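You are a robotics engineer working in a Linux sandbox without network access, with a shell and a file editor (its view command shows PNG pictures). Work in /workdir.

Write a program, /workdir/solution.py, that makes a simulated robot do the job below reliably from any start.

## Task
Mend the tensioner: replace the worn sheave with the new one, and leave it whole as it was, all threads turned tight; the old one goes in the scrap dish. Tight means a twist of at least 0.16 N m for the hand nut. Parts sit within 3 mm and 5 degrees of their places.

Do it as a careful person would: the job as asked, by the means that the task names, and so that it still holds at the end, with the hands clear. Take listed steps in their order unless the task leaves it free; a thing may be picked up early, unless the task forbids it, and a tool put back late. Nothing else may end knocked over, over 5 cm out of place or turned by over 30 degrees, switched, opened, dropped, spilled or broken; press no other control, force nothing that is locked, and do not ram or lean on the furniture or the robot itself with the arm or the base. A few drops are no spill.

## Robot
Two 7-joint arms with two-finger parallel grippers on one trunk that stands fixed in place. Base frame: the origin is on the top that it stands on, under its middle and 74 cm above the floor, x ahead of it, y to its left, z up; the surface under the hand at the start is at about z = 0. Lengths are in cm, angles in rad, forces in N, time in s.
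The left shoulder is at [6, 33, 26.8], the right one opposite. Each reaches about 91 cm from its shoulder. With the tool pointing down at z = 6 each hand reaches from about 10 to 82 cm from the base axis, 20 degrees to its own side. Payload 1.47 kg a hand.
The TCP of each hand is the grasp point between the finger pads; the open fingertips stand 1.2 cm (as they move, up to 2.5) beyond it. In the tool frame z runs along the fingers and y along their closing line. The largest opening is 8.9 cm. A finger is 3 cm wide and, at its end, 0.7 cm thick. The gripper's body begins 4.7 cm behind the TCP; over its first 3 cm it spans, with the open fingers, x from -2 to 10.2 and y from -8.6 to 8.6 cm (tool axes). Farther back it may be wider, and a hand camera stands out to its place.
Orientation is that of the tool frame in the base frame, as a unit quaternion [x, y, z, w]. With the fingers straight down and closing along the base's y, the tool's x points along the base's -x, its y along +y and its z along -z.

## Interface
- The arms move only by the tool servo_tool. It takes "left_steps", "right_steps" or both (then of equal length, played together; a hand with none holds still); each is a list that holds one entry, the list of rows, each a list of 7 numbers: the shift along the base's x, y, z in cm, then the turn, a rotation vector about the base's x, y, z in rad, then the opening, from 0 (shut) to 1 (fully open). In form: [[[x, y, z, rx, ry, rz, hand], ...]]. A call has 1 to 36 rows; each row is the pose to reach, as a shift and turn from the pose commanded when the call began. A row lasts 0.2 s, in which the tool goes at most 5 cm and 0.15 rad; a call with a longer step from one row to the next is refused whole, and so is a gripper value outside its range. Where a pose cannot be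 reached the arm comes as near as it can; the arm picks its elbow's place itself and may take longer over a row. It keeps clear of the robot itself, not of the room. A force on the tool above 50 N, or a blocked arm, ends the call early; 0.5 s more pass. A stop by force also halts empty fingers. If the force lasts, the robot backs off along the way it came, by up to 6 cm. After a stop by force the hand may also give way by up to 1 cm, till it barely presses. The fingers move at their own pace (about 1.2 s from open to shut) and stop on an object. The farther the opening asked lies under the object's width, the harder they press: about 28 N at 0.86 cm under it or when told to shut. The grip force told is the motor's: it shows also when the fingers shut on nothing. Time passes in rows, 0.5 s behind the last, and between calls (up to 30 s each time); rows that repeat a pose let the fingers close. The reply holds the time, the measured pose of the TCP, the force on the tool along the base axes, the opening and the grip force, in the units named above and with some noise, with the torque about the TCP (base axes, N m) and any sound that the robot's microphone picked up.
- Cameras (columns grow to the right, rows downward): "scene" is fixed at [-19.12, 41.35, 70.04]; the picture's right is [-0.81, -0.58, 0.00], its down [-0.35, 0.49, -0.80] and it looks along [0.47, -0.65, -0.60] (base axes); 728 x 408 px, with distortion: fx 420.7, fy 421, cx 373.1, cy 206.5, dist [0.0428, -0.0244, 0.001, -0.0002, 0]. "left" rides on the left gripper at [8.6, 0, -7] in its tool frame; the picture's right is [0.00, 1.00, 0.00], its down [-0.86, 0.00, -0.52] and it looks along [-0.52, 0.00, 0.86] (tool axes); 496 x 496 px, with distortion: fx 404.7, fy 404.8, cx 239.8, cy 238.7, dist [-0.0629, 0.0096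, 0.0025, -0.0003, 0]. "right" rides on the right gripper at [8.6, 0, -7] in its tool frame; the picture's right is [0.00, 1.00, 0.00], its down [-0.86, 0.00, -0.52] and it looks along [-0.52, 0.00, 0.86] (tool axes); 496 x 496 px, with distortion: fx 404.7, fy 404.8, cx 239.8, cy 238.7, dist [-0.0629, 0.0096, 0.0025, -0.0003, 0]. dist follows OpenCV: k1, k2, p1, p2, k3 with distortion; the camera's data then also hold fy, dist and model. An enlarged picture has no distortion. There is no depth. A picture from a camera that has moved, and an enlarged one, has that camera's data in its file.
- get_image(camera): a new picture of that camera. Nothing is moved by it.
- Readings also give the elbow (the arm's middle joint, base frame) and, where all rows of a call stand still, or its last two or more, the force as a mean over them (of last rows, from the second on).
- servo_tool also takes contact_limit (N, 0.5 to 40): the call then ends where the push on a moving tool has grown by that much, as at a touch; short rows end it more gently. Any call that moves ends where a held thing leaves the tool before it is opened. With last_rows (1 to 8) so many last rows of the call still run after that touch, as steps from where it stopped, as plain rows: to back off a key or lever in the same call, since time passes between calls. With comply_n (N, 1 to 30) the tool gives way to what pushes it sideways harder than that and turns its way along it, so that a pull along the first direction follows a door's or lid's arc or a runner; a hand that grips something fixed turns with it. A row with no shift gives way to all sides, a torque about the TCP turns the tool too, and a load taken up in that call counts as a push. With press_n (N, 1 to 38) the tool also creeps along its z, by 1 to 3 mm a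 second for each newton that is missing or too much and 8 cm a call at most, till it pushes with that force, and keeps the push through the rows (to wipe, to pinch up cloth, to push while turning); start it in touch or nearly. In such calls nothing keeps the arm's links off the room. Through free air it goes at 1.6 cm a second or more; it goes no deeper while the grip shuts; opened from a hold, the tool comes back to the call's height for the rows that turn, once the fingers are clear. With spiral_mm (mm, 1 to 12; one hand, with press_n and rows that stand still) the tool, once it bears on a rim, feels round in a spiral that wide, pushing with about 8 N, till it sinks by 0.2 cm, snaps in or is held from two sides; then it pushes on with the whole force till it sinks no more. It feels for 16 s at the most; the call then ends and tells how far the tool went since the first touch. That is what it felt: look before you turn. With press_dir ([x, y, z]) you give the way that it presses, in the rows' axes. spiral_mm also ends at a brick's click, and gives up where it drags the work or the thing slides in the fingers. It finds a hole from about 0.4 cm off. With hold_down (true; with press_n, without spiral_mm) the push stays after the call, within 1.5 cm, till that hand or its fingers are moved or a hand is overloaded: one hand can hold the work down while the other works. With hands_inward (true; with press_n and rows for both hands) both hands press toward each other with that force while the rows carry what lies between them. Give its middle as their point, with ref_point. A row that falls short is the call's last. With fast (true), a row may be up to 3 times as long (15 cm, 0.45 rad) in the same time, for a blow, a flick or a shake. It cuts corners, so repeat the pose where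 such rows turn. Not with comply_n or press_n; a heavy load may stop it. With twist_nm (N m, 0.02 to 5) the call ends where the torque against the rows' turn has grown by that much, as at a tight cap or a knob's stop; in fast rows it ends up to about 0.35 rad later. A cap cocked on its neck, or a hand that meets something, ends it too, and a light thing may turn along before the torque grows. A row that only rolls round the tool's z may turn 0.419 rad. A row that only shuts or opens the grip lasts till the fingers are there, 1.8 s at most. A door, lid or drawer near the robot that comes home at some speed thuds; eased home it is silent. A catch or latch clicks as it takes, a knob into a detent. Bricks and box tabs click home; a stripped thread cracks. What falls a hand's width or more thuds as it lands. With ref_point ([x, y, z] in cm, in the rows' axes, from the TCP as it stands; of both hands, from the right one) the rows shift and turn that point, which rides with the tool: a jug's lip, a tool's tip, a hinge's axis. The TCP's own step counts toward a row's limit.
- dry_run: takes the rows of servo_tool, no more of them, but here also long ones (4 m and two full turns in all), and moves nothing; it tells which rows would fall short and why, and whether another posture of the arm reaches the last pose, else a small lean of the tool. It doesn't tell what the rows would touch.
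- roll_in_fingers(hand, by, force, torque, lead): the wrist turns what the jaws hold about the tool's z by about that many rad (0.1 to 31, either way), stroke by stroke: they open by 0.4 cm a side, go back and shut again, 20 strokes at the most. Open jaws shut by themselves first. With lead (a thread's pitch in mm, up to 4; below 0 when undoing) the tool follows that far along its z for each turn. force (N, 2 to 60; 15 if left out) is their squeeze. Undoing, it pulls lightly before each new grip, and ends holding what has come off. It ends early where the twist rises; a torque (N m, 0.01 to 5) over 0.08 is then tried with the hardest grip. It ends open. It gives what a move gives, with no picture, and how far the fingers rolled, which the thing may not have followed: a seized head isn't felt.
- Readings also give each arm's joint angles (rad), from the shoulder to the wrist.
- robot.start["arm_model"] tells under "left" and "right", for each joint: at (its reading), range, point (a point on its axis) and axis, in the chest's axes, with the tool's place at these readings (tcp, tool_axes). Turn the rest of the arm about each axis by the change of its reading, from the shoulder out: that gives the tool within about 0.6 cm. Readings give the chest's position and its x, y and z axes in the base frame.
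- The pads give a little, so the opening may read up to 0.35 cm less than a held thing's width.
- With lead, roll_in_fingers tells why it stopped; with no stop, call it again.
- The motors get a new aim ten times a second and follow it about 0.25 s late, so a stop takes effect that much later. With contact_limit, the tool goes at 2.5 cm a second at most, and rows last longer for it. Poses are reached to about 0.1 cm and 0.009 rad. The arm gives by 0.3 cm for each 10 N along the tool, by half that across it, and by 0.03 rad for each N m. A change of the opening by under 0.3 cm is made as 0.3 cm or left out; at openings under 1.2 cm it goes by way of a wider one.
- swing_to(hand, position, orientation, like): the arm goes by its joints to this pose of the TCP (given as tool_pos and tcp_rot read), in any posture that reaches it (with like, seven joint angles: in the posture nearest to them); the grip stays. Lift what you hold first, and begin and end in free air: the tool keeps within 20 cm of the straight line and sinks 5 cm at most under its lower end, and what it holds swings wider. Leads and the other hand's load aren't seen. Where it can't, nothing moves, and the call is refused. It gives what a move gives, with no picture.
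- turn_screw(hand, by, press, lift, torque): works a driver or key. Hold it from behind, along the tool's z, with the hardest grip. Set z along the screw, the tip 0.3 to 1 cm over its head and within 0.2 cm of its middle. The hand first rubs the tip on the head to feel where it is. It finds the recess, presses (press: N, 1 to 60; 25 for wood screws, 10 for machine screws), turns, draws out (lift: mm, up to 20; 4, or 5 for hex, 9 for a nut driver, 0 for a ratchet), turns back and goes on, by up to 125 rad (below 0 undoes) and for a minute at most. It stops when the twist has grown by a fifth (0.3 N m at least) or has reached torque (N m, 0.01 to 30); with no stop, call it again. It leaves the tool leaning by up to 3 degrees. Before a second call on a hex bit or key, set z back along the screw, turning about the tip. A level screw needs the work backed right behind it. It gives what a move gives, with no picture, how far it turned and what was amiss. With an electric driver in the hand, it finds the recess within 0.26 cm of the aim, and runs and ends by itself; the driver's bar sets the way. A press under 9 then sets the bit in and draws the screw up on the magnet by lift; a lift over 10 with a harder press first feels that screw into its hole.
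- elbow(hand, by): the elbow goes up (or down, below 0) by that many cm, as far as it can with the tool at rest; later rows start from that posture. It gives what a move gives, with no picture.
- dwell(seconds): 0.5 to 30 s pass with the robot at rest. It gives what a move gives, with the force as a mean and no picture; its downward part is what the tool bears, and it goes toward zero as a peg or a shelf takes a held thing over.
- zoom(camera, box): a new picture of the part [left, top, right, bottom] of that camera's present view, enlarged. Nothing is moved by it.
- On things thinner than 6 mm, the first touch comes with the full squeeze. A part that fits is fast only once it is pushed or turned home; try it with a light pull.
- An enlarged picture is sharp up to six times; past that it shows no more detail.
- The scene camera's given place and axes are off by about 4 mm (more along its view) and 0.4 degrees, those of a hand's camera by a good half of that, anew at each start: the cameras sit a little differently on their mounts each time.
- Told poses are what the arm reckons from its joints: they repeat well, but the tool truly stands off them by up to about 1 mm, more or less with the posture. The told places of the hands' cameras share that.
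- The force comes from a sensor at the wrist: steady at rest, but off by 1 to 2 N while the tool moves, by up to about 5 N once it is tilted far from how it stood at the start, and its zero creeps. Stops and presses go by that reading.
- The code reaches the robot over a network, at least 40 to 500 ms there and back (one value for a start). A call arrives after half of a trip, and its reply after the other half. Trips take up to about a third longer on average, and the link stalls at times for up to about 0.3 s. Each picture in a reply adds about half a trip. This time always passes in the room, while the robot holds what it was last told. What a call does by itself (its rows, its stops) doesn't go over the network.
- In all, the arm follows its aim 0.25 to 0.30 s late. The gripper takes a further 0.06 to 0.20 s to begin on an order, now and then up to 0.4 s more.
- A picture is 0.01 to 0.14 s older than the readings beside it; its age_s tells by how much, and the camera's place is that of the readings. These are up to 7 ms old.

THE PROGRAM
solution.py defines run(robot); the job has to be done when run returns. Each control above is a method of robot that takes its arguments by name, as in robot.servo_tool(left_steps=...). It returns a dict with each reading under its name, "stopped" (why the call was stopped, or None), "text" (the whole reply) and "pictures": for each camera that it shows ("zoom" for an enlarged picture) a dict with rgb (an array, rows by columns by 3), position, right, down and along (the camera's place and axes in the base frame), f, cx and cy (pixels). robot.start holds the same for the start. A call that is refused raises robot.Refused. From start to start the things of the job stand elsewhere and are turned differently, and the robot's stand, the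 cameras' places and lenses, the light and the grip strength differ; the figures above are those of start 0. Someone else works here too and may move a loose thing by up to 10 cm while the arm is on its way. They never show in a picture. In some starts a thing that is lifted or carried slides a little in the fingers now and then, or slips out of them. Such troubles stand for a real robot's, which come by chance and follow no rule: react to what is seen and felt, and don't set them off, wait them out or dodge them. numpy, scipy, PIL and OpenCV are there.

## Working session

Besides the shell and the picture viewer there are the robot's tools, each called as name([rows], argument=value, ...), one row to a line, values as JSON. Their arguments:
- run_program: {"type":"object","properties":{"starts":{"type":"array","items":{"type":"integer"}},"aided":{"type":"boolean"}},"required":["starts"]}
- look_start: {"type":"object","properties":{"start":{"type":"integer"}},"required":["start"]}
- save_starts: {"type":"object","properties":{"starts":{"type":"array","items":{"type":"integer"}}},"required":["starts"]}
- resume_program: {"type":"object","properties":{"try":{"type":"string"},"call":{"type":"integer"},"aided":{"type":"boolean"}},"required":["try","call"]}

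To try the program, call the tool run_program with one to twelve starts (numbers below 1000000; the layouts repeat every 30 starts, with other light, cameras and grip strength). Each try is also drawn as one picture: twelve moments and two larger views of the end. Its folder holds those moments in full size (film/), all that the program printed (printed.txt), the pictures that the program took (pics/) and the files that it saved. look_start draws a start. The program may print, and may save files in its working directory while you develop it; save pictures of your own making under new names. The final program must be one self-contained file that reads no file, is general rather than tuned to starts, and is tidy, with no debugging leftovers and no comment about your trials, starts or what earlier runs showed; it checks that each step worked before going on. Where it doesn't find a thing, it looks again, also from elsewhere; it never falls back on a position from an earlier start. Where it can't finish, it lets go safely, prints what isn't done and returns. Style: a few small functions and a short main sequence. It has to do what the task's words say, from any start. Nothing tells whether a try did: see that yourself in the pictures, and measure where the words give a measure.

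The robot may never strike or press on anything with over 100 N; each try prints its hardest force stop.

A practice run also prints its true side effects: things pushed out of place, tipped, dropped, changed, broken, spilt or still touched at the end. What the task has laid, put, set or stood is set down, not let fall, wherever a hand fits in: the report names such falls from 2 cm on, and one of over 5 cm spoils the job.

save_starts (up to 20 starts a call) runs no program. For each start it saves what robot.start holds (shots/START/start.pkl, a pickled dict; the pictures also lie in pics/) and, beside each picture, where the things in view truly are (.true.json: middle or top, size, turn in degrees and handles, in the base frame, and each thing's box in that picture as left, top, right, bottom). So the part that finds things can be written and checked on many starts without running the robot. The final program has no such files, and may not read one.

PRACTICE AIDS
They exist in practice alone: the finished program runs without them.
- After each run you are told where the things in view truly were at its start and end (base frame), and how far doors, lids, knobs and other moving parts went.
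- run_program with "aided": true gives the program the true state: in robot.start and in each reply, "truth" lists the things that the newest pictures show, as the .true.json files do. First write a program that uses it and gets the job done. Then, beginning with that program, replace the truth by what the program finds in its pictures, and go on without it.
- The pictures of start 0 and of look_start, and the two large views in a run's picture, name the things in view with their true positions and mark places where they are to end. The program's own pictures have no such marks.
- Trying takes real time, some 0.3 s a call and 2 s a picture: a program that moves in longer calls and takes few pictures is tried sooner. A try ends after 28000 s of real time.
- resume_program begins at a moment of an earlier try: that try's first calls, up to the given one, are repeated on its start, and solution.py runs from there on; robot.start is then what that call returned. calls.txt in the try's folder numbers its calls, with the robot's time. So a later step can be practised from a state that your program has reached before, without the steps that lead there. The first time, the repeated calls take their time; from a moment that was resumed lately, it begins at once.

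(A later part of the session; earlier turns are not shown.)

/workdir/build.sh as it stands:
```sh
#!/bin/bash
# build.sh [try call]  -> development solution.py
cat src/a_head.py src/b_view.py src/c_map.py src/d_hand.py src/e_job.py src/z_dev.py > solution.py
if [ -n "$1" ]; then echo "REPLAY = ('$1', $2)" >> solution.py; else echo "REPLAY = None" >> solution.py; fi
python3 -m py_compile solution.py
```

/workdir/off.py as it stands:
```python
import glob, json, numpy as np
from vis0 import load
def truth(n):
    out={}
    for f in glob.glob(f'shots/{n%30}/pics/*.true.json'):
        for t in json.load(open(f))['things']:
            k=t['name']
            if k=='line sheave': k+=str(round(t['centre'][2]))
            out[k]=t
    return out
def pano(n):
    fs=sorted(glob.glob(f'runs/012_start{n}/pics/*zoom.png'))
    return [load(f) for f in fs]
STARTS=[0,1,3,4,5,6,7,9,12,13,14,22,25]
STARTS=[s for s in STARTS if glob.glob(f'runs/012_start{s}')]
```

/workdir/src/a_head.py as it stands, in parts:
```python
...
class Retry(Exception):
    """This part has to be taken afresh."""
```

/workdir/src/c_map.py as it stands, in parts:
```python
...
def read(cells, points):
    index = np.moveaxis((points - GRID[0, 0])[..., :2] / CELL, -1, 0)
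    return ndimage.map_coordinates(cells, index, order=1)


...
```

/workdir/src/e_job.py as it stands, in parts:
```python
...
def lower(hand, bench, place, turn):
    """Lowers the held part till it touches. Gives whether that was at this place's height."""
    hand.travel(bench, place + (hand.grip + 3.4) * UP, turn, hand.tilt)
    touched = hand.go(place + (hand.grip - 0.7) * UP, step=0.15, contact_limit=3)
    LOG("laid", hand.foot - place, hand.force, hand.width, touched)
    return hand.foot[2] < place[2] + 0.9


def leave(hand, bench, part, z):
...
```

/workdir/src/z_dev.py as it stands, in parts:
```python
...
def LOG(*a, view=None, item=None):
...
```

run_program(starts=[26,27,28,29])

```text
start 26: the program ran to its end; ended at 52 s after 36 calls; force stops 0; side effects: none; picture: runs/025_start26/film.png
truly, at the start (base frame, cm): line sheave middle [28.0, -15.0, 3.1], turned -90.0 degrees; new sheave middle [18.1, 18.4, 0.9], turned 129.0 degrees; line sheave middle [28.0, -15.0, 8.5], turned -90.0 degrees; line sheave middle [28.0, -15.0, 11.2], turned -90.0 degrees; guard link middle [30.8, -15.0, 12.4], turned -90.0 degrees; hand nut middle [28.0, -15.0, 13.7], turned -90.0 degrees; thread cap middle [28.0, -15.0, 15.3], turned -90.0 degrees; worn sheave middle [28.0, -15.0, 5.8], turned -90.0 degrees; scrap dish inside top [29.0, -50.0, 0.4], turned -90.0 degrees; leaflet middle [54.8, -25.6, 13.3], turned -73.0 degrees; scrap dish middle [29.0, -50.0, 1.5], turned -90.0 degrees
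truly, at the end (base frame, cm): line sheave middle [28.0, -15.0, 3.1], turned -90.0 degrees; new sheave middle [18.1, 18.4, 0.9], turned 129.0 degrees; line sheave middle [28.0, -15.0, 8.5], turned -90.0 degrees; line sheave middle [28.0, -15.0, 11.2], turned -90.0 degrees; guard link middle [30.8, -15.0, 12.4], turned -90.0 degrees; hand nut middle [28.0, -15.0, 13.7], turned -90.0 degrees; thread cap middle [28.0, -15.0, 15.3], turned -90.0 degrees; worn sheave middle [28.0, -15.0, 5.8], turned -90.0 degrees; scrap dish inside top [29.0, -50.0, 0.4], turned -90.0 degrees; leaflet middle [54.8, -25.6, 13.3], turned -73.0 degrees
[ 28. -15.   0.] [ 29. -50.   0.] [18.  18.5  0. ] 0.005127096530722917

start 27: the program ran to its end; ended at 47 s after 36 calls; force stops 0; side effects: none; picture: runs/025_start27/film.png
truly, at the start (base frame, cm): line sheave middle [28.0, -15.0, 3.1], turned -90.0 degrees; new sheave middle [21.3, 9.9, 0.9], turned 89.0 degrees; line sheave middle [28.0, -15.0, 8.5], turned -90.0 degrees; line sheave middle [28.0, -15.0, 11.2], turned -90.0 degrees; guard link middle [30.8, -15.0, 12.4], turned -90.0 degrees; hand nut middle [28.0, -15.0, 13.7], turned -90.0 degrees; thread cap middle [28.0, -15.0, 15.3], turned -90.0 degrees; worn sheave middle [28.0, -15.0, 5.8], turned -90.0 degrees; scrap dish inside top [29.0, -50.0, 0.4], turned -90.0 degrees; leaflet middle [52.9, -12.8, 13.3], turned -80.0 degrees; scrap dish middle [29.0, -50.0, 1.5], turned -90.0 degrees
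truly, at the end (base frame, cm): line sheave middle [28.0, -15.0, 3.1], turned -90.0 degrees; new sheave middle [21.3, 9.9, 0.9], turned 89.0 degrees; line sheave middle [28.0, -15.0, 8.5], turned -90.0 degrees; line sheave middle [28.0, -15.0, 11.2], turned -90.0 degrees; guard link middle [30.8, -15.0, 12.4], turned -90.0 degrees; hand nut middle [28.0, -15.0, 13.7], turned -90.0 degrees; thread cap middle [28.0, -15.0, 15.3], turned -90.0 degrees; worn sheave middle [28.0, -15.0, 5.8], turned -90.0 degrees; scrap dish inside top [29.0, -50.0, 0.4], turned -90.0 degrees; leaflet middle [52.9, -12.8, 13.3], turned -80.0 degrees
[ 28. -15.   0.] [ 29. -50.   0.] [21.5 10.   0. ] -0.00849544547450212

start 28: the program ran to its end; ended at 52 s after 36 calls; force stops 0; side effects: none; picture: runs/025_start28/film.png
truly, at the start (base frame, cm): line sheave middle [23.0, -10.0, 3.1], turned -90.0 degrees; new sheave middle [17.9, 9.3, 0.9], turned 112.0 degrees; line sheave middle [23.0, -10.0, 8.5], turned -90.0 degrees; line sheave middle [23.0, -10.0, 11.2], turned -90.0 degrees; guard link middle [25.8, -10.0, 12.4], turned -90.0 degrees; hand nut middle [23.0, -10.0, 13.7], turned -90.0 degrees; thread cap middle [23.0, -10.0, 15.3], turned -90.0 degrees; worn sheave middle [23.0, -10.0, 5.8], turned -90.0 degrees; scrap dish inside top [24.0, -45.0, 0.4], turned -90.0 degrees; leaflet middle [52.1, -0.9, 13.3], turned -73.0 degrees; scrap dish middle [24.0, -45.0, 1.5], turned -90.0 degrees
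truly, at the end (base frame, cm): line sheave middle [23.0, -10.0, 3.1], turned -90.0 degrees; new sheave middle [17.9, 9.3, 0.9], turned 112.0 degrees; line sheave middle [23.0, -10.0, 8.5], turned -90.0 degrees; line sheave middle [23.0, -10.0, 11.2], turned -90.0 degrees; guard link middle [25.8, -10.0, 12.4], turned -90.0 degrees; hand nut middle [23.0, -10.0, 13.7], turned -90.0 degrees; thread cap middle [23.0, -10.0, 15.3], turned -90.0 degrees; worn sheave middle [23.0, -10.0, 5.8], turned -90.0 degrees; scrap dish inside top [24.0, -45.0, 0.4], turned -90.0 degrees; leaflet middle [52.1, -0.9, 13.3], turned -73.0 degrees; scrap dish middle [24.0, -45.0, 1.5], turned -90.0 degrees
[ 23. -10.   0.] [ 24. -45.   0.] [17.5  9.   0. ] -0.002687815549091924

start 29: the program ran to its end; ended at 59 s after 36 calls; force stops 0; side effects: none; picture: runs/025_start29/film.png
truly, at the start (base frame, cm): line sheave middle [23.0, -25.0, 3.1], turned -90.0 degrees; new sheave middle [23.6, 0.6, 0.9], turned -36.0 degrees; line sheave middle [23.0, -25.0, 8.5], turned -90.0 degrees; line sheave middle [23.0, -25.0, 11.2], turned -90.0 degrees; guard link middle [25.8, -25.0, 12.4], turned -90.0 degrees; hand nut middle [23.0, -25.0, 13.7], turned -90.0 degrees; thread cap middle [23.0, -25.0, 15.3], turned -90.0 degrees; worn sheave middle [23.0, -25.0, 5.8], turned -90.0 degrees; scrap dish inside top [24.0, -60.0, 0.4], turned -90.0 degrees; leaflet middle [54.6, -27.4, 13.3], turned -101.0 degrees; scrap dish middle [24.0, -60.0, 1.5], turned -90.0 degrees
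truly, at the end (base frame, cm): line sheave middle [23.0, -25.0, 3.1], turned -90.0 degrees; new sheave middle [23.6, 0.6, 0.9], turned -36.0 degrees; line sheave middle [23.0, -25.0, 8.5], turned -90.0 degrees; line sheave middle [23.0, -25.0, 11.2], turned -90.0 degrees; guard link middle [25.8, -25.0, 12.4], turned -90.0 degrees; hand nut middle [23.0, -25.0, 13.7], turned -90.0 degrees; thread cap middle [23.0, -25.0, 15.3], turned -90.0 degrees; worn sheave middle [23.0, -25.0, 5.8], turned -90.0 degrees; scrap dish inside top [24.0, -60.0, 0.4], turned -90.0 degrees; leaflet middle [54.6, -27.4, 13.3], turned -101.0 degrees
[ 23. -25.   0.] [ 23.5 -60.5   0. ] [23.5  0.5  0. ] -0.020591687736773317
```

```bash
cd /workdir && ./build.sh && time python3 t7.py 2>&1 | cut -c1-250 | sed 's/^\[0 0s [0-9]*r\]/   /'
```

```text
    worker left 0.41 2.49 1.96 3.16 1.5 7.46
    worker right -1.31 2.17 1.14 3.16 1.39 6.53
0 left 0.41 3.3/37/0.4 5.1/37/0.4 5.6/46/0.4 3.0/42/-0.4 2.9/41/0.4 3.0/42/0.4 3.1/38/0.8 3.3/36/1.2 spare [-1.4   2.93  1.    2.95] dish [-0.4  -1.84  1.6   4.19] relay [0.   3.13] err 0.0 0.0
    worker left 0.45 2.49 2.0 3.15 1.58 7.58
    worker right -1.37 2.49 1.08 3.14 1.42 6.49
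1 left 0.45 3.0/36/0.5 2.9/36/0.5 5.6/36/0.5 4.8/45/0.5 2.8/42/-0.3 3.2/38/0.9 3.2/42/0.5 3.1/51/0.5 spare [ 2.2   3.75  0.2  -2.5 ] dish [-0.4  -1.71 -1.6   4.02] relay [0.   3.07] err 0.0 0.5
    worker left 0.11 1.75 1.42 -1.84 1.12 -1.14
    worker right -1.54 1.39 0.3 3.1 1.63 5.93
2 right -1.54 5.3/37/-1.5 3.0/42/-1.5 3.7/46/-1.5 4.4/37/-1.5 3.2/45/-1.5 3.6/50/-1.5 3.4/36/-1.5 spare [ 1.2   2.98 -1.    3.9 ] dish [ -1.6    6.86   0.   -10.45] relay [  0.   -16.93] err 0.0 0.0
    worker left 0.68 1.75 1.53 2.98 -0.85 4.67
    worker right 1.03 2.49 1.42 3.0 1.7 7.12
3 right 1.03 3.3/39/1.0 3.8/37/1.0 4.3/37/1.0 3.5/45/1.0 3.4/50/1.0 3.2/60/1.0 3.0/35/1.0 spare [ 0.8   0.57 -0.8  -1.99] dish [  1.     7.17   0.   -10.35] relay [0.2  0.82] err 0.1 0.7
    worker left -0.44 2.73 1.99 3.16 1.99 7.98
    worker right -1.33 2.07 1.12 3.19 0.87 5.99
5 left -0.44 3.4/43/-0.4 3.2/51/-0.4 3.3/40/-0.4 3.1/48/-0.4 2.9/44/0.4 3.2/51/-0.4 2.9/36/-1.2 spare [-0.4   3.47 -0.4   2.83] dish [-1.2   4.05  1.    3.46] relay [-0.4   3.36] err 0.0 0.0
    worker left 0.09 1.39 1.03 3.67 0.02 5.05
    worker right -2.04 1.39 -0.19 5.56 1.27 5.07
6 right -2.04 3.0/42/-2.0 2.9/39/-1.6 6.0/38/-2.0 3.2/45/-1.6 3.3/37/-2.0 3.4/38/-2.0 3.2/44/-1.6 spare [-0.6   3.06  1.6   2.94] dish [-2.    3.76 -0.6  -2.5 ] relay [ 0.  -9.3] err 0.5 0.5
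    worker left 0.42 2.27 1.97 0.47 1.83 4.75
    worker right -1.49 1.9 0.86 3.74 1.38 6.24
7 right -1.49 5.1/37/-1.5 3.8/53/-1.5 4.3/59/-1.5 4.2/42/-1.5 3.7/59/-1.5 3.3/36/-1.5 3.8/36/-1.5 spare [-1.    3.47 -1.    3.12] dish [ 1.4   4.16  0.   -5.62] relay [  0.   -16.67] err 0.0 0.0
    worker left -0.04 0.89 0.47 -4.94 1.71 -7.69
    worker right -1.48 1.94 0.91 3.09 1.66 6.57
8 right -1.48 3.6/44/-1.5 3.1/48/-1.5 3.0/55/-1.5 3.3/41/-1.9 3.3/56/-1.5 2.8/51/-0.7 3.0/61/-1.5 spare [ 2.2   3.59 -1.2   3.72] dish [ 1.8   3.85  0.   -6.  ] relay [0.   3.35] err 0.0 0.0
    worker left -0.46 2.73 1.99 5.56 2.31 8.31
    worker right -1.34 2.07 1.11 5.56 1.67 6.78
9 left -0.46 3.4/55/-0.5 3.4/43/-0.5 3.2/46/-0.5 3.2/42/-0.5 3.6/48/-0.5 3.2/62/-0.5 3.0/51/-0.5 spare [-0.4   2.28 -0.8   3.04] dish [-1.2   3.97  1.    3.37] relay [-1.2   3.22] err 0.0 0.5
    worker left 0.41 2.49 1.96 0.75 1.64 5.1
    worker right -1.51 2.07 0.94 4.28 1.62 6.56
10 right -1.51 3.5/37/-1.5 3.6/37/-1.5 3.2/47/-1.5 3.5/41/-1.5 3.6/49/-1.5 3.2/36/-1.5 3.2/49/-1.5 spare [ 0.6   3.19 -1.6   3.55] dish [-2.2   4.93  0.   -5.62] relay [  0.  -21.4] err 0.5 0.0
    worker left 0.16 1.82 1.54 3.46 1.01 6.54
    worker right -2.11 1.75 0.09 3.44 0.79 4.88
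11 left 0.16 6.1/37/0.2 4.8/43/0.2 3.6/37/0.2 3.7/48/0.2 3.0/51/-0.2 2.6/36/1.0 2.7/42/-0.2 2.4/35/1.0 spare [-1.4   2.25  1.4   2.65] dish [-0.4  -3.12  2.2   3.34] relay [-0.4   2.34] err 0.0 0.5
    worker left 0.29 -2.5 -2.66 -5.5 1.95 -11.7
    worker right -1.73 0.95 -0.33 1.75 1.61 4.78
12 right -1.73 5.4/37/-1.7 3.9/37/-1.7 5.7/37/-1.7 3.5/45/-1.3 3.2/55/-1.7 4.0/37/-1.7 3.0/47/-0.9 spare [-1.    3.17  0.6   3.25] dish [-1.2   2.95  0.   -9.38] relay [-1.    2.68] err 0.0 0.0
    worker left 0.5 2.73 1.95 5.56 1.6 7.55
    worker right -1.11 2.03 1.34 5.56 1.47 6.81
13 left 0.5 3.0/37/0.5 3.0/34/0.5 4.6/39/0.5 4.1/43/0.5 3.7/49/0.5 4.0/45/0.5 1.9/40/-0.3 2.8/44/0.9 spare [1.2  3.16 0.   3.28] dish [-0.4  -1.58  1.6   3.05] relay [-0.2  2.7] err 0.0
    worker left 0.1 1.75 1.4 5.56 1.51 6.91
    worker right -2.07 1.75 0.13 5.56 0.59 4.72
14 left 0.1 3.2/56/0.1 5.9/37/0.1 5.9/46/0.1 3.0/43/0.1 3.2/37/0.9 3.0/43/0.1 3.0/42/0.1 3.0/55/0.1 spare [ 1.6   3.09  1.4  -0.45] dish [-1.2  -0.91  2.2   3.72] relay [-1.2   3.14] err 0.5
    worker left -0.42 2.73 1.97 5.56 2.27 8.24
    worker right -1.3 2.07 1.15 5.56 1.48 6.63
15 left -0.42 3.3/55/-0.4 3.0/44/-0.4 3.4/46/-0.4 3.1/42/-0.4 3.7/50/-0.4 3.4/59/-0.0 2.9/55/-0.4 spare [-0.4   5.54  0.4   0.18] dish [-1.2   4.05  1.    3.46] relay [-0.8  2.9] err 0.0
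    worker left 0.43 2.49 1.98 3.08 1.79 7.77
    worker right -1.18 2.55 1.27 3.1 1.72 6.99
16 left 0.43 3.1/34/0.4 4.7/37/0.4 5.5/45/0.4 3.1/38/0.8 3.3/53/0.4 3.2/44/0.4 3.2/49/0.4 4.2/56/0.4 spare [1.6  3.42 1.   0.13] dish [-0.4  -0.01  1.6   3.15] relay [0.   3.16] err 0.0 0.5
    worker left 0.46 2.49 1.99 3.23 1.22 7.21
    worker right -1.37 2.49 1.08 3.23 1.5 6.58
17 left 0.46 3.6/37/0.5 2.8/36/0.5 4.4/37/0.5 3.4/42/0.5 2.8/42/-0.3 4.1/48/0.5 1.5/39/0.1 2.9/31/1.3 spare [ 1.4   3.94  0.2  -0.8 ] dish [-0.4  -2.19  1.6   4.15] relay [0.2  3.06] err 0.0 0.7
    worker left 0.44 -2.5 -2.51 -5.91 1.63 -12.71
    worker right -1.66 1.74 0.53 3.24 1.09 5.63
18 right -1.66 3.5/37/-1.7 3.1/52/-1.7 3.6/59/-1.7 3.1/44/-1.3 3.2/36/-1.7 3.5/45/-2.1 3.2/36/-1.7 spare [-1.8   0.54 -1.    2.81] dish [ 1.6   4.29  0.   -6.  ] relay [  0.   -16.66] err 0.5
    worker left -0.43 2.73 1.98 3.16 2.22 8.2
    worker right -1.31 2.07 1.14 3.19 1.6 6.74
19 left -0.43 3.3/55/-0.4 3.5/43/-0.4 3.4/46/-0.4 3.1/42/-0.4 3.6/48/-0.4 3.3/59/-0.0 3.1/52/-0.4 spare [-0.4   4.1  -0.8   2.12] dish [-1.2   3.97  1.    3.37] relay [-1.4   3.77] err 0.0 0.5
    worker left 0.09 1.83 1.47 5.56 1.57 7.05
    worker right -2.08 1.9 0.27 5.56 0.58 4.85
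20 left 0.09 3.1/55/-0.3 6.2/37/0.1 5.9/45/0.1 3.2/45/0.1 3.2/37/0.9 3.2/44/0.1 3.5/56/0.1 3.5/55/0.1 spare [-1.2   1.89 -0.4   1.61] dish [-1.2  -1.03  2.2   3.43] relay [-0.8   3.47] err 0.0 0.7
    worker left 0.13 1.86 1.53 5.56 1.36 6.89
    worker right -2.05 1.9 0.3 5.56 0.51 4.8
21 left 0.13 3.1/55/-0.3 6.0/36/0.1 4.9/43/0.1 3.6/44/0.1 3.0/37/0.9 3.2/51/0.1 2.9/37/0.9 1.7/46/-0.7 spare [-1.6   3.97 -0.2   2.17] dish [-0.8  -1.61  2.2   3.34] relay [1.8  1.73] err 0.0 0.5
    worker left -0.41 2.73 1.96 2.85 2.17 8.13
    worker right -1.3 2.07 1.15 3.09 0.54 5.69
22 left -0.41 3.3/55/-0.4 3.9/49/-0.4 3.1/39/-0.4 3.5/57/-0.0 3.4/43/-0.0 2.9/45/-0.4 2.7/46/0.4 spare [-0.4   4.96 -0.4   0.86] dish [-1.2   4.05  1.    2.37] relay [-0.4   2.34] err 0.0 0.0
    worker left 0.07 1.75 1.37 4.08 1.07 6.44
    worker right -2.06 1.75 0.14 5.56 0.8 4.94
23 left 0.07 5.2/37/0.1 4.2/43/0.1 3.4/37/0.1 3.0/43/0.1 3.3/48/0.1 3.5/53/0.1 3.1/54/0.1 2.0/35/0.9 spare [ 1.2   3.64 -0.6   4.2 ] dish [-0.6  -2.5   2.    3.63] relay [-0.6   3.13] err 0.0 0.0
    worker left 0.04 1.75 1.34 4.08 1.22 6.57
    worker right -2.09 1.75 0.11 5.56 0.68 4.79
24 left 0.04 3.1/32/0.0 5.4/37/0.0 4.5/43/0.0 3.3/45/0.0 3.5/54/0.0 3.0/38/-0.8 3.0/52/0.0 -0.5/31/-0.8 spare [ 1.2   3.12 -0.8   2.71] dish [-0.6  -2.5   2.    3.63] relay [1.4  2.96] err 0.0 0.0
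    worker left -0.42 2.73 1.97 4.87 2.02 7.99
    worker right -1.31 2.07 1.14 4.88 1.1 6.25
25 left -0.42 3.5/43/-0.4 3.4/48/-0.4 3.4/47/-0.4 3.5/42/-0.4 3.0/66/-0.4 3.3/51/-0.4 3.2/42/0.4 spare [-0.4   3.74 -0.2   3.88] dish [-1.2   4.05  1.    2.8 ] relay [ 0.6 -2.5] err 0.0 0.0
    worker left 0.45 2.49 2.0 3.11 1.89 7.89
    worker right -1.28 1.92 1.09 3.1 1.83 6.91
26 left 0.45 3.7/37/0.4 3.6/37/0.4 2.9/36/0.4 3.3/42/0.4 3.3/50/0.4 3.2/43/0.4 3.2/56/0.4 2.8/44/0.4 spare [-2.2   3.32  0.4   0.35] dish [-0.4  -1.84  1.6   4.19] relay [-0.4   2.74] err 0.0 0.0
    worker left 0.43 2.49 1.98 3.53 1.18 7.16
    worker right -1.29 2.02 1.16 3.74 1.18 6.34
27 left 0.43 3.0/36/0.4 2.8/37/0.4 5.3/36/0.4 2.9/42/-0.4 3.6/45/0.4 4.9/51/0.4 2.3/41/0.4 3.6/33/1.2 spare [-1.4   2.4   0.2   4.15] dish [-0.4  -1.84  1.6   4.19] relay [-0.2   3.12] err 0.0 0.0
    worker left 0.09 1.75 1.39 4.08 -1.07 4.32
    worker right -2.04 1.75 0.17 5.56 1.21 5.38
28 right -2.04 5.6/36/-2.0 3.2/37/-2.0 4.0/45/-2.0 3.8/38/-2.0 2.9/46/-1.6 2.7/45/-1.2 3.0/37/-2.0 spare [ 0.2   3.02 -1.2  -0.87] dish [-2.    3.63 -0.6  -2.5 ] relay [  0.   -13.27] err 0.0 0.0
    worker left 0.37 -2.6 -2.68 -5.5 1.84 -11.85
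    worker right -1.66 0.89 -0.32 1.96 1.61 5.2
29 right -1.66 4.7/37/-1.7 3.5/37/-1.7 2.9/44/-1.7 4.3/36/-1.7 3.6/37/-1.7 3.5/49/-1.7 3.4/37/-1.7 spare [ 1.    3.39 -1.    3.42] dish [-2.2   3.29  0.   -9.77] relay [  0.   -18.25] err 0.0 0.7
real	1m12.180s
user	1m11.716s
sys	0m0.863s
```

View /workdir/tmp/m.png

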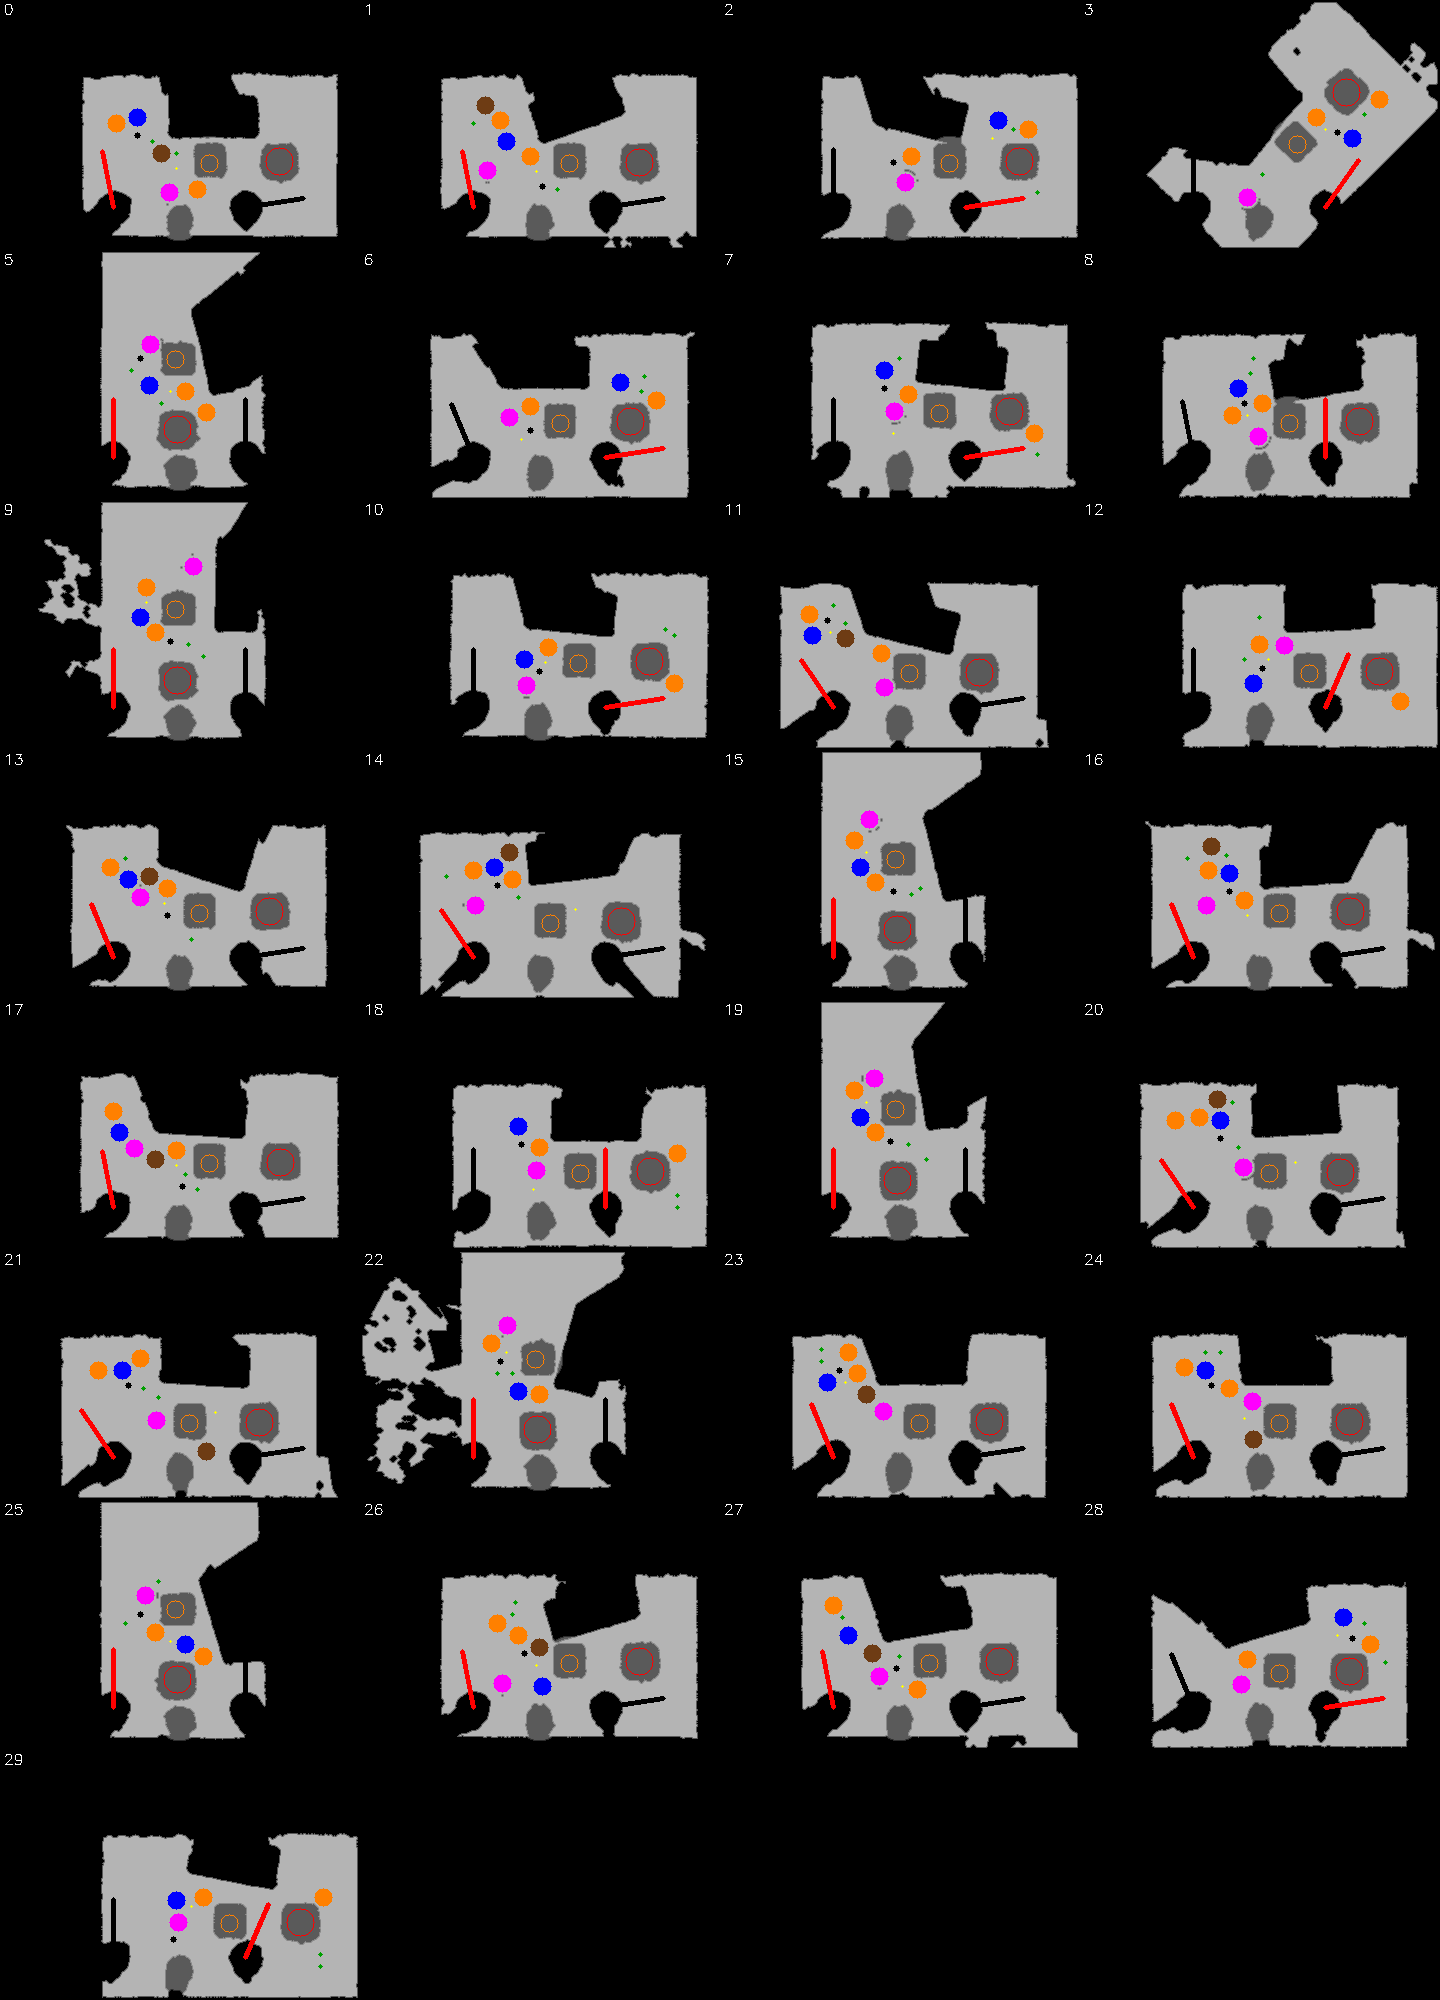

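```bash
cd /workdir && cat > sub.py <<'EOF'
def sub(p,a,b):
    s=open(p).read(); assert s.count(a)==1,(p,a,s.count(a)); open(p,'w').write(s.replace(a,b))
A,B,C,D,E=['src/'+x for x in ('a_head.py','b_view.py','c_map.py','d_hand.py','e_job.py')]
EOF
python3 - <<'EOF'
from sub import *
sub(E,'''    LOG("laid", hand.foot - place, hand.force, hand.width, touched)
    return hand''','''    LOG("laid", hand.foot - place, hand.force, hand.width, touched)
    if not touched:
        raise Retry("there is nothing to lay it on")
    return hand''')
EOF
./build.sh
```

```text
(no output)
```

run_program(starts=[30,42,33,36,35,48])

```text
start 30: the program ran to its end; ended at 952 s after 385 calls; force stops 0; side effects: none; picture: runs/026_start30/film.png
truly, at the start (base frame, cm): line sheave middle [28.0, -15.0, 3.1], turned -90.0 degrees; new sheave middle [13.4, 5.4, 0.9], turned 66.0 degrees; line sheave middle [28.0, -15.0, 8.5], turned -90.0 degrees; line sheave middle [28.0, -15.0, 11.2], turned -90.0 degrees; guard link middle [30.8, -15.0, 12.4], turned -90.0 degrees; hand nut middle [28.0, -15.0, 13.7], turned -90.0 degrees; thread cap middle [28.0, -15.0, 15.3], turned -90.0 degrees; worn sheave middle [28.0, -15.0, 5.8], turned -90.0 degrees; scrap dish inside top [29.0, -50.0, 0.4], turned -90.0 degrees; leaflet middle [51.3, -17.0, 13.3], turned -90.0 degrees; scrap dish middle [29.0, -50.0, 1.5], turned -90.0 degrees
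truly, at the end (base frame, cm): line sheave middle [28.0, -15.0, 3.1], turned -90.0 degrees; new sheave middle [28.0, -15.0, 5.8], turned 180.0 degrees; line sheave middle [28.0, -15.0, 8.5], turned -89.0 degrees; line sheave middle [28.0, -15.0, 11.2], turned -111.0 degrees; guard link middle [30.8, -15.0, 12.4], turned -91.0 degrees; hand nut middle [28.0, -15.0, 13.7], turned 40.0 degrees; thread cap middle [28.0, -15.0, 15.3], turned -89.0 degrees; worn sheave middle [29.1, -50.4, 1.3], turned -34.0 degrees; scrap dish inside top [29.0, -50.0, 0.4], turned -90.0 degrees
Trying again: there is nothing to lay it on.
The tensioner is mended and the worn sheave is in the scrap dish.

start 42: the program ran to its end; ended at 1089 s after 458 calls; force stops 0; side effects: none; picture: runs/026_start42/film.png
truly, at the start (base frame, cm): line sheave middle [23.0, -25.0, 3.1], turned -90.0 degrees; new sheave middle [37.0, -12.4, 0.9], turned 107.0 degrees; line sheave middle [23.0, -25.0, 8.5], turned -90.0 degrees; line sheave middle [23.0, -25.0, 11.2], turned -90.0 degrees; guard link middle [25.8, -25.0, 12.4], turned -90.0 degrees; hand nut middle [23.0, -25.0, 13.7], turned -90.0 degrees; thread cap middle [23.0, -25.0, 15.3], turned -90.0 degrees; worn sheave middle [23.0, -25.0, 5.8], turned -90.0 degrees; scrap dish inside top [24.0, -60.0, 0.4], turned -90.0 degrees; leaflet middle [54.9, -34.6, 13.3], turned -87.0 degrees; scrap dish middle [24.0, -60.0, 1.5], turned -90.0 degrees
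truly, at the end (base frame, cm): line sheave middle [23.0, -25.0, 3.1], turned -90.0 degrees; new sheave middle [23.0, -25.0, 5.8], turned 56.0 degrees; line sheave middle [23.0, -25.0, 8.5], turned -95.0 degrees; line sheave middle [23.0, -25.0, 11.2], turned -71.0 degrees; guard link middle [25.8, -25.0, 12.4], turned -91.0 degrees; hand nut middle [23.0, -25.0, 13.7], turned 53.0 degrees; thread cap middle [23.0, -25.0, 15.3], turned -86.0 degrees; worn sheave middle [23.5, -60.5, 1.3], turned -139.0 degrees; scrap dish inside top [24.0, -60.0, 0.4], turned -90.0 degrees; leaflet middle [54.9, -34.6, 13.3], turned -87.0 degrees
Trying again: the link slipped out of the fingers.
Trying again: the sheave slipped out of the fingers.
Trying again: the spacer slipped out of the fingers.
Trying again: the link slipped out of the fingers.
The tensioner is mended and the worn sheave is in the scrap dish.

start 33: the program ran to its end; ended at 827 s after 364 calls; force stops 0; side effects: none; picture: runs/026_start33/film.png
truly, at the start (base frame, cm): line sheave middle [37.5, -19.1, 3.1], turned -45.0 degrees; new sheave middle [10.1, 6.2, 0.9], turned 148.0 degrees; line sheave middle [37.5, -19.1, 8.5], turned -45.0 degrees; line sheave middle [37.5, -19.1, 11.2], turned -45.0 degrees; guard link middle [39.5, -17.1, 12.4], turned -45.0 degrees; hand nut middle [37.5, -19.1, 13.7], turned -45.0 degrees; thread cap middle [37.5, -19.1, 15.3], turned -45.0 degrees; worn sheave middle [37.5, -19.1, 5.8], turned -45.0 degrees; scrap dish inside top [62.9, -43.1, 0.4], turned -45.0 degrees; leaflet middle [50.2, 0.0, 13.3], turned -39.0 degrees
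truly, at the end (base frame, cm): line sheave middle [37.5, -19.1, 3.1], turned -45.0 degrees; new sheave middle [37.5, -19.1, 5.8], turned 74.0 degrees; line sheave middle [37.5, -19.1, 8.5], turned -47.0 degrees; line sheave middle [37.5, -19.1, 11.2], turned -48.0 degrees; guard link middle [39.5, -17.1, 12.5], turned -46.0 degrees; hand nut middle [37.5, -19.1, 13.7], turned -97.0 degrees; thread cap middle [37.5, -19.1, 15.3], turned -48.0 degrees; worn sheave middle [63.5, -42.9, 1.3], turned -76.0 degrees; scrap dish inside top [62.9, -43.1, 0.4], turned -45.0 degrees
Trying again: the sheave slipped out of the fingers.
The tensioner is mended and the worn sheave is in the scrap dish.

start 36: the program ran to its end; ended at 960 s after 399 calls; force stops 0; side effects: none; picture: runs/026_start36/film.png
truly, at the start (base frame, cm): line sheave middle [23.0, -10.0, 3.1], turned -90.0 degrees; new sheave middle [26.2, 15.3, 0.9], turned -123.0 degrees; line sheave middle [23.0, -10.0, 8.5], turned -90.0 degrees; line sheave middle [23.0, -10.0, 11.2], turned -90.0 degrees; guard link middle [25.8, -10.0, 12.4], turned -90.0 degrees; hand nut middle [23.0, -10.0, 13.7], turned -90.0 degrees; thread cap middle [23.0, -10.0, 15.3], turned -90.0 degrees; worn sheave middle [23.0, -10.0, 5.8], turned -90.0 degrees; scrap dish inside top [24.0, -45.0, 0.4], turned -90.0 degrees; leaflet middle [51.1, -2.4, 13.3], turned -91.0 degrees; scrap dish middle [24.0, -45.0, 1.5], turned -90.0 degrees
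truly, at the end (base frame, cm): line sheave middle [23.0, -10.0, 3.1], turned -90.0 degrees; new sheave middle [23.0, -10.0, 5.8], turned 123.0 degrees; line sheave middle [23.0, -10.0, 8.5], turned -100.0 degrees; line sheave middle [23.0, -10.0, 11.2], turned -86.0 degrees; guard link middle [25.8, -10.1, 12.4], turned -91.0 degrees; hand nut middle [23.0, -10.0, 13.7], turned 47.0 degrees; thread cap middle [23.0, -10.0, 15.3], turned -85.0 degrees; worn sheave middle [23.5, -45.0, 1.3], turned 0.0 degrees; scrap dish inside top [24.0, -45.0, 0.4], turned -90.0 degrees
Trying again: the sheave isn't where it was.
The tensioner is mended and the worn sheave is in the scrap dish.

start 35: the program ran to its end; ended at 926 s after 390 calls; force stops 0; side effects: none; picture: runs/026_start35/film.png
truly, at the start (base frame, cm): line sheave middle [55.0, 2.0, 3.1], turned -180.0 degrees; new sheave middle [62.3, 14.5, 0.9], turned -16.0 degrees; line sheave middle [55.0, 2.0, 8.5], turned -180.0 degrees; line sheave middle [55.0, 2.0, 11.2], turned -180.0 degrees; guard link middle [55.0, -0.8, 12.4], turned -180.0 degrees; hand nut middle [55.0, 2.0, 13.7], turned -180.0 degrees; thread cap middle [55.0, 2.0, 15.3], turned -180.0 degrees; worn sheave middle [55.0, 2.0, 5.8], turned -180.0 degrees; scrap dish inside top [20.0, 1.0, 0.4], turned -180.0 degrees; leaflet middle [61.2, -21.1, 13.3], turned -168.0 degrees
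truly, at the end (base frame, cm): line sheave middle [55.0, 2.0, 3.1], turned -180.0 degrees; new sheave middle [55.0, 2.0, 5.8], turned -31.0 degrees; line sheave middle [55.0, 2.0, 8.5], turned -172.0 degrees; line sheave middle [55.0, 2.0, 11.2], turned 177.0 degrees; guard link middle [55.0, -0.8, 12.4], turned 179.0 degrees; hand nut middle [55.0, 2.0, 13.7], turned -33.0 degrees; thread cap middle [55.0, 2.0, 15.3], turned 178.0 degrees; worn sheave middle [20.0, 0.9, 1.3], turned 103.0 degrees; scrap dish inside top [20.0, 1.0, 0.4], turned -180.0 degrees
Trying again: the sheave isn't where it was.
The tensioner is mended and the worn sheave is in the scrap dish.

start 48: the program ran to its end; ended at 963 s after 353 calls; force stops 0; side effects: none; picture: runs/026_start48/film.png
truly, at the start (base frame, cm): line sheave middle [23.0, -20.0, 3.1], turned -90.0 degrees; new sheave middle [24.7, 1.8, 0.9], turned 168.0 degrees; line sheave middle [23.0, -20.0, 8.5], turned -90.0 degrees; line sheave middle [23.0, -20.0, 11.2], turned -90.0 degrees; guard link middle [25.8, -20.0, 12.4], turned -90.0 degrees; hand nut middle [23.0, -20.0, 13.7], turned -90.0 degrees; thread cap middle [23.0, -20.0, 15.3], turned -90.0 degrees; worn sheave middle [23.0, -20.0, 5.8], turned -90.0 degrees; scrap dish inside top [24.0, -55.0, 0.4], turned -90.0 degrees; leaflet middle [49.8, -28.0, 13.3], turned -90.0 degrees
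truly, at the end (base frame, cm): line sheave middle [23.0, -20.0, 3.1], turned -90.0 degrees; new sheave middle [23.0, -20.0, 5.8], turned 57.0 degrees; line sheave middle [23.0, -20.0, 8.5], turned -85.0 degrees; line sheave middle [23.0, -20.0, 11.2], turned -85.0 degrees; guard link middle [25.8, -20.0, 12.5], turned -91.0 degrees; hand nut middle [23.0, -20.0, 13.7], turned 56.0 degrees; thread cap middle [23.0, -20.0, 15.3], turned -98.0 degrees; worn sheave middle [24.1, -54.9, 1.3], turned 13.0 degrees; scrap dish inside top [24.0, -55.0, 0.4], turned -90.0 degrees; leaflet middle [49.8, -28.0, 13.3], turned -90.0 degrees
The tensioner is mended and the worn sheave is in the scrap dish.
```

```bash
cd /workdir; for s in 30 33 35 36; do echo == $s; grep -B5 -A9 RETRY runs/026_start$s/log.txt | cut -c1-190; done
```

```text
== 30
[134 281s 823r] lifted [ 27.89 -15.12  16.19] [-0.4 -1.5  0.4] 3.41
[134 281s 823r] spot sheave [15. -9.  0.] -0.38 2.03
[134 281s 823r] travel left [15.  -9.  18.5] -0.38 [1.34 1.34 1.34 1.34 1.34] [ 0.97 -0.04  0.19  2.37 -0.8   0.34  1.14]
[138]   >> left hand out of reach, approached as far as the arm can: row 9 (row 9: joint 1 at its end (1 is at the shoulder); short by 0.3 cm and 0.0 rad)
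[138 290s 844r] laid [0.09 0.17 2.35] [-0.6 -1.1 -0.3] 3.41 None
[138 290s 844r] RETRY there is nothing to lay it on [15.09 -8.83  3.42]
[139 297s 860r] spot sheave [33.   1.5  0. ] 0.42 1.59
[139 297s 860r] travel left [33.   1.5 30.5] 0.42 [-2.29 -2.2  -0.8   3.2   4.86] [ 1.65 -0.46 -0.35  2.74  0.38  0.29 -0.79]
[143 311s 892r] laid [ 0.02  0.02 -0.09] [-0.2 -1.1  0.4] 3.41 stopped in row 25 (left hand): the force on the tool changed by as muc
[145 314s 898r] suits left [33.02  1.52  0.  ] 3.42 2.98
[147 315s 901r] measure sheave [33.03  1.55 -0.06  0.  ] 0.92 off [ 0.01  0.03 -0.06]
[148 318s 906r] grasp [ 0.06  0.11 -0.  ] [-0.1 -1.5  1.5] None
[149 320s 909r] shut 3.35 [0.05 0.1  0.01] [-0.4 -1.9  2.7]
[149 320s 909r] spot sheave [33.   1.5  0. ] 0.42 1.59
[151 327s 926r] laid [ 0.01 -0.04  0.02] [-0.5 -2.   1.5] 3.35 stopped in row 25 (left hand): the force on the tool changed by as muc
== 33
[199 446s 1318r] measure sheave [10.03  6.15  0.03  0.  ] 0.94 off [-0.47 -0.35  0.03]
[200 450s 1328r] grasp [-0.03  0.07  0.07] [ 0.4 -0.4 -0.3] None
[201 452s 1333r] shut 3.4 [-0.01  0.07  0.08] [ 0.8 -0.2 -0.1]
[201 452s 1333r] travel right [ 37.43 -19.12  30.5 ] 0.95 [-3.5 -2.2 -0.8  3.2  4.2] [ 1.12  0.09  0.22  2.64  1.55  0.47 -2.37]
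[204]   >> stopped in row 7 (right hand): the held thing left the tool; the commanded pose is now the measured one
[204 460s 1365r] RETRY the sheave slipped out of the fingers [ 37.47 -19.05  17.71]
[209 466s 1385r] measure sheave [ 37.41 -19.12   4.93   0.  ] 0.69 off [-0.02 -0.    0.03]
[209 466s 1385r] colour 1.64
[210 469s 1392r] grasp [ 0.03 -0.01  0.03] [ 1.3 -0.5  0. ] None
[211 471s 1401r] shut 3.4 [0.05 0.   0.04] [1.1 0.1 0.8]
[213 480s 1436r] lifted [ 37.49 -19.07  16.17] [ 1.3 -0.1 -0.9] 3.4
[215 481s 1441r] measure sheave [ 37.31 -19.14  16.62   0.  ] 0.83 off [-0.05  0.03  0.08]
[218 496s 1492r] lower [ 37.48 -19.12   4.89] [ 1.1 -0.1  0.6] stopped in row 21 (right hand): the force on the tool changed by as mu
[220 498s 1501r] suits right [ 36.07 -33.03   0.  ] 2.9 0.53
[220 498s 1501r] travel right [ 36.07 -33.03  18.5 ] 1.4 [ 4.1   5.63  7.02  8.54 10.15] [ 0.7  -0.4  -0.57  2.85  0.78  0.55 -1.87]
== 35
[195 449s 1351r] laid [-0.06 -0.09  0.02] [-0.3  0.   0.7] 3.37 stopped in row 25 (left hand): the force on the tool changed by as muc
[199 454s 1367r] in dish 37.19 48.0
[199 454s 1367r] suits left [62. 15.  0.] 3.73 2.93
[199 454s 1367r] travel left [62.  15.  18.5] -0.4 [3.78 4.12 4.12 5.62 8.67] [ 1.35 -0.47 -0.52  2.64  0.5   0.91 -1.79]
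[203 463s 1392r] measure sheave [60.83 13.37  1.57  0.  ] 0.06 off [-1.17 -1.63  1.57]
[203 463s 1392r] RETRY the sheave isn't where it was [62.09 15.01  4.27]
[204 470s 1409r] travel left [58.5 19.5 42.5] 0.0 [  0.94  -1.85  -4.75  -7.76 -10.86] [ 1.03  0.16 -0.77  2.13  0.89  0.45 -1.14]
[225 510s 1513r] find sheave [70.   8.5  0. ]
[225 510s 1513r] suits left [70.   8.5  0. ] 3.27 2.43
[225 510s 1513r] travel left [70.   8.5 18.5] -0.4 [4.45 4.83 5.7  8.14 6.29] [ 0.7   0.51 -0.85  0.82  0.41  1.94 -0.18]
[228 516s 1532r] measure sheave [70.34  8.7  -0.02  0.  ] 0.93 off [ 0.34  0.2  -0.02]
[229 520s 1541r] grasp [ 0.01 -0.04  0.03] [-0.2 -0.2  0.4] None
[230 522s 1546r] shut 3.4 [ 0.01 -0.02  0.04] [0.  0.4 0.6]
[230 522s 1546r] travel left [54.99  1.92 18.5 ] -0.45 [ 3.81  7.81  9.98 10.76  9.63] [ 0.62  0.77 -0.32  1.68  1.37  0.4  -1.54]
[234 527s 1567r] measure sheave [54.93  1.84 16.62  0.  ] 0.88 off [-0.13 -0.06 -0.03]
== 36
[191 436s 1179r] laid [-0.01  0.04  0.  ] [0.8 1.  0.4] 3.4 stopped in row 25 (left hand): the force on the tool changed by as muc
[193 438s 1185r] suits right [ 28.49 -23.96   0.  ] 3.04 0.26
[193 438s 1185r] travel left [32.71 44.29 42.5 ] 0.0 [ 7.55  7.55  5.33  2.34 -0.77] [ 1.03  0.5   0.24  2.04  1.23  0.07 -1.52]
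[196 449s 1213r] travel right [ 28.49 -23.96  30.5 ] 1.8 [-3.5  -2.2  -0.81  3.13  6.84] [-1.35 -0.53 -0.02  1.88 -0.02  1.79  0.02]
[200 462s 1245r] measure sheave [ 27.21 -26.01  -0.36   0.  ] 0.12 off [-1.28 -2.04 -0.36]
[200 462s 1245r] RETRY the sheave isn't where it was [ 28.39 -24.05   4.21]
[201 468s 1260r] travel right [ 36.  -30.   42.5] 0.0 [13.67 12.17  8.54  4.85  1.13] [ 0.03 -0.5  -0.1   2.59  0.42  1.47 -2.37]
[222 508s 1365r] find sheave [ 30.5 -31.5   0. ]
[222 508s 1365r] suits right [ 30.5 -31.5   0. ] 1.85 -1.12
[222 508s 1365r] travel right [ 30.5 -31.5  30.5] 1.6 [-3.44 -2.2  -1.    2.57  6.57] [-0.66 -0.59  0.45  1.85  0.25  1.83 -0.32]
[225 517s 1388r] measure sheave [ 30.47 -31.41  -0.15   0.  ] 0.94 off [-0.03  0.09 -0.15]
[226 520s 1396r] grasp [-0.01 -0.01  0.03] [-0.3 -0.2  0.5] None
[227 522s 1400r] shut 3.35 [-0.02 -0.01  0.04] [-0.2 -0.1  0.4]
[227 522s 1400r] suits right [ 23.5 -45.    0.4] 3.45 -2.5
[227 522s 1400r] travel right [ 23.5 -45.   30.5] -2.0 [-3.5  -2.2   0.04  2.84  4.84] [ 0.07 -0.1  -0.42  2.83  0.72  0.84 -2.62]
```

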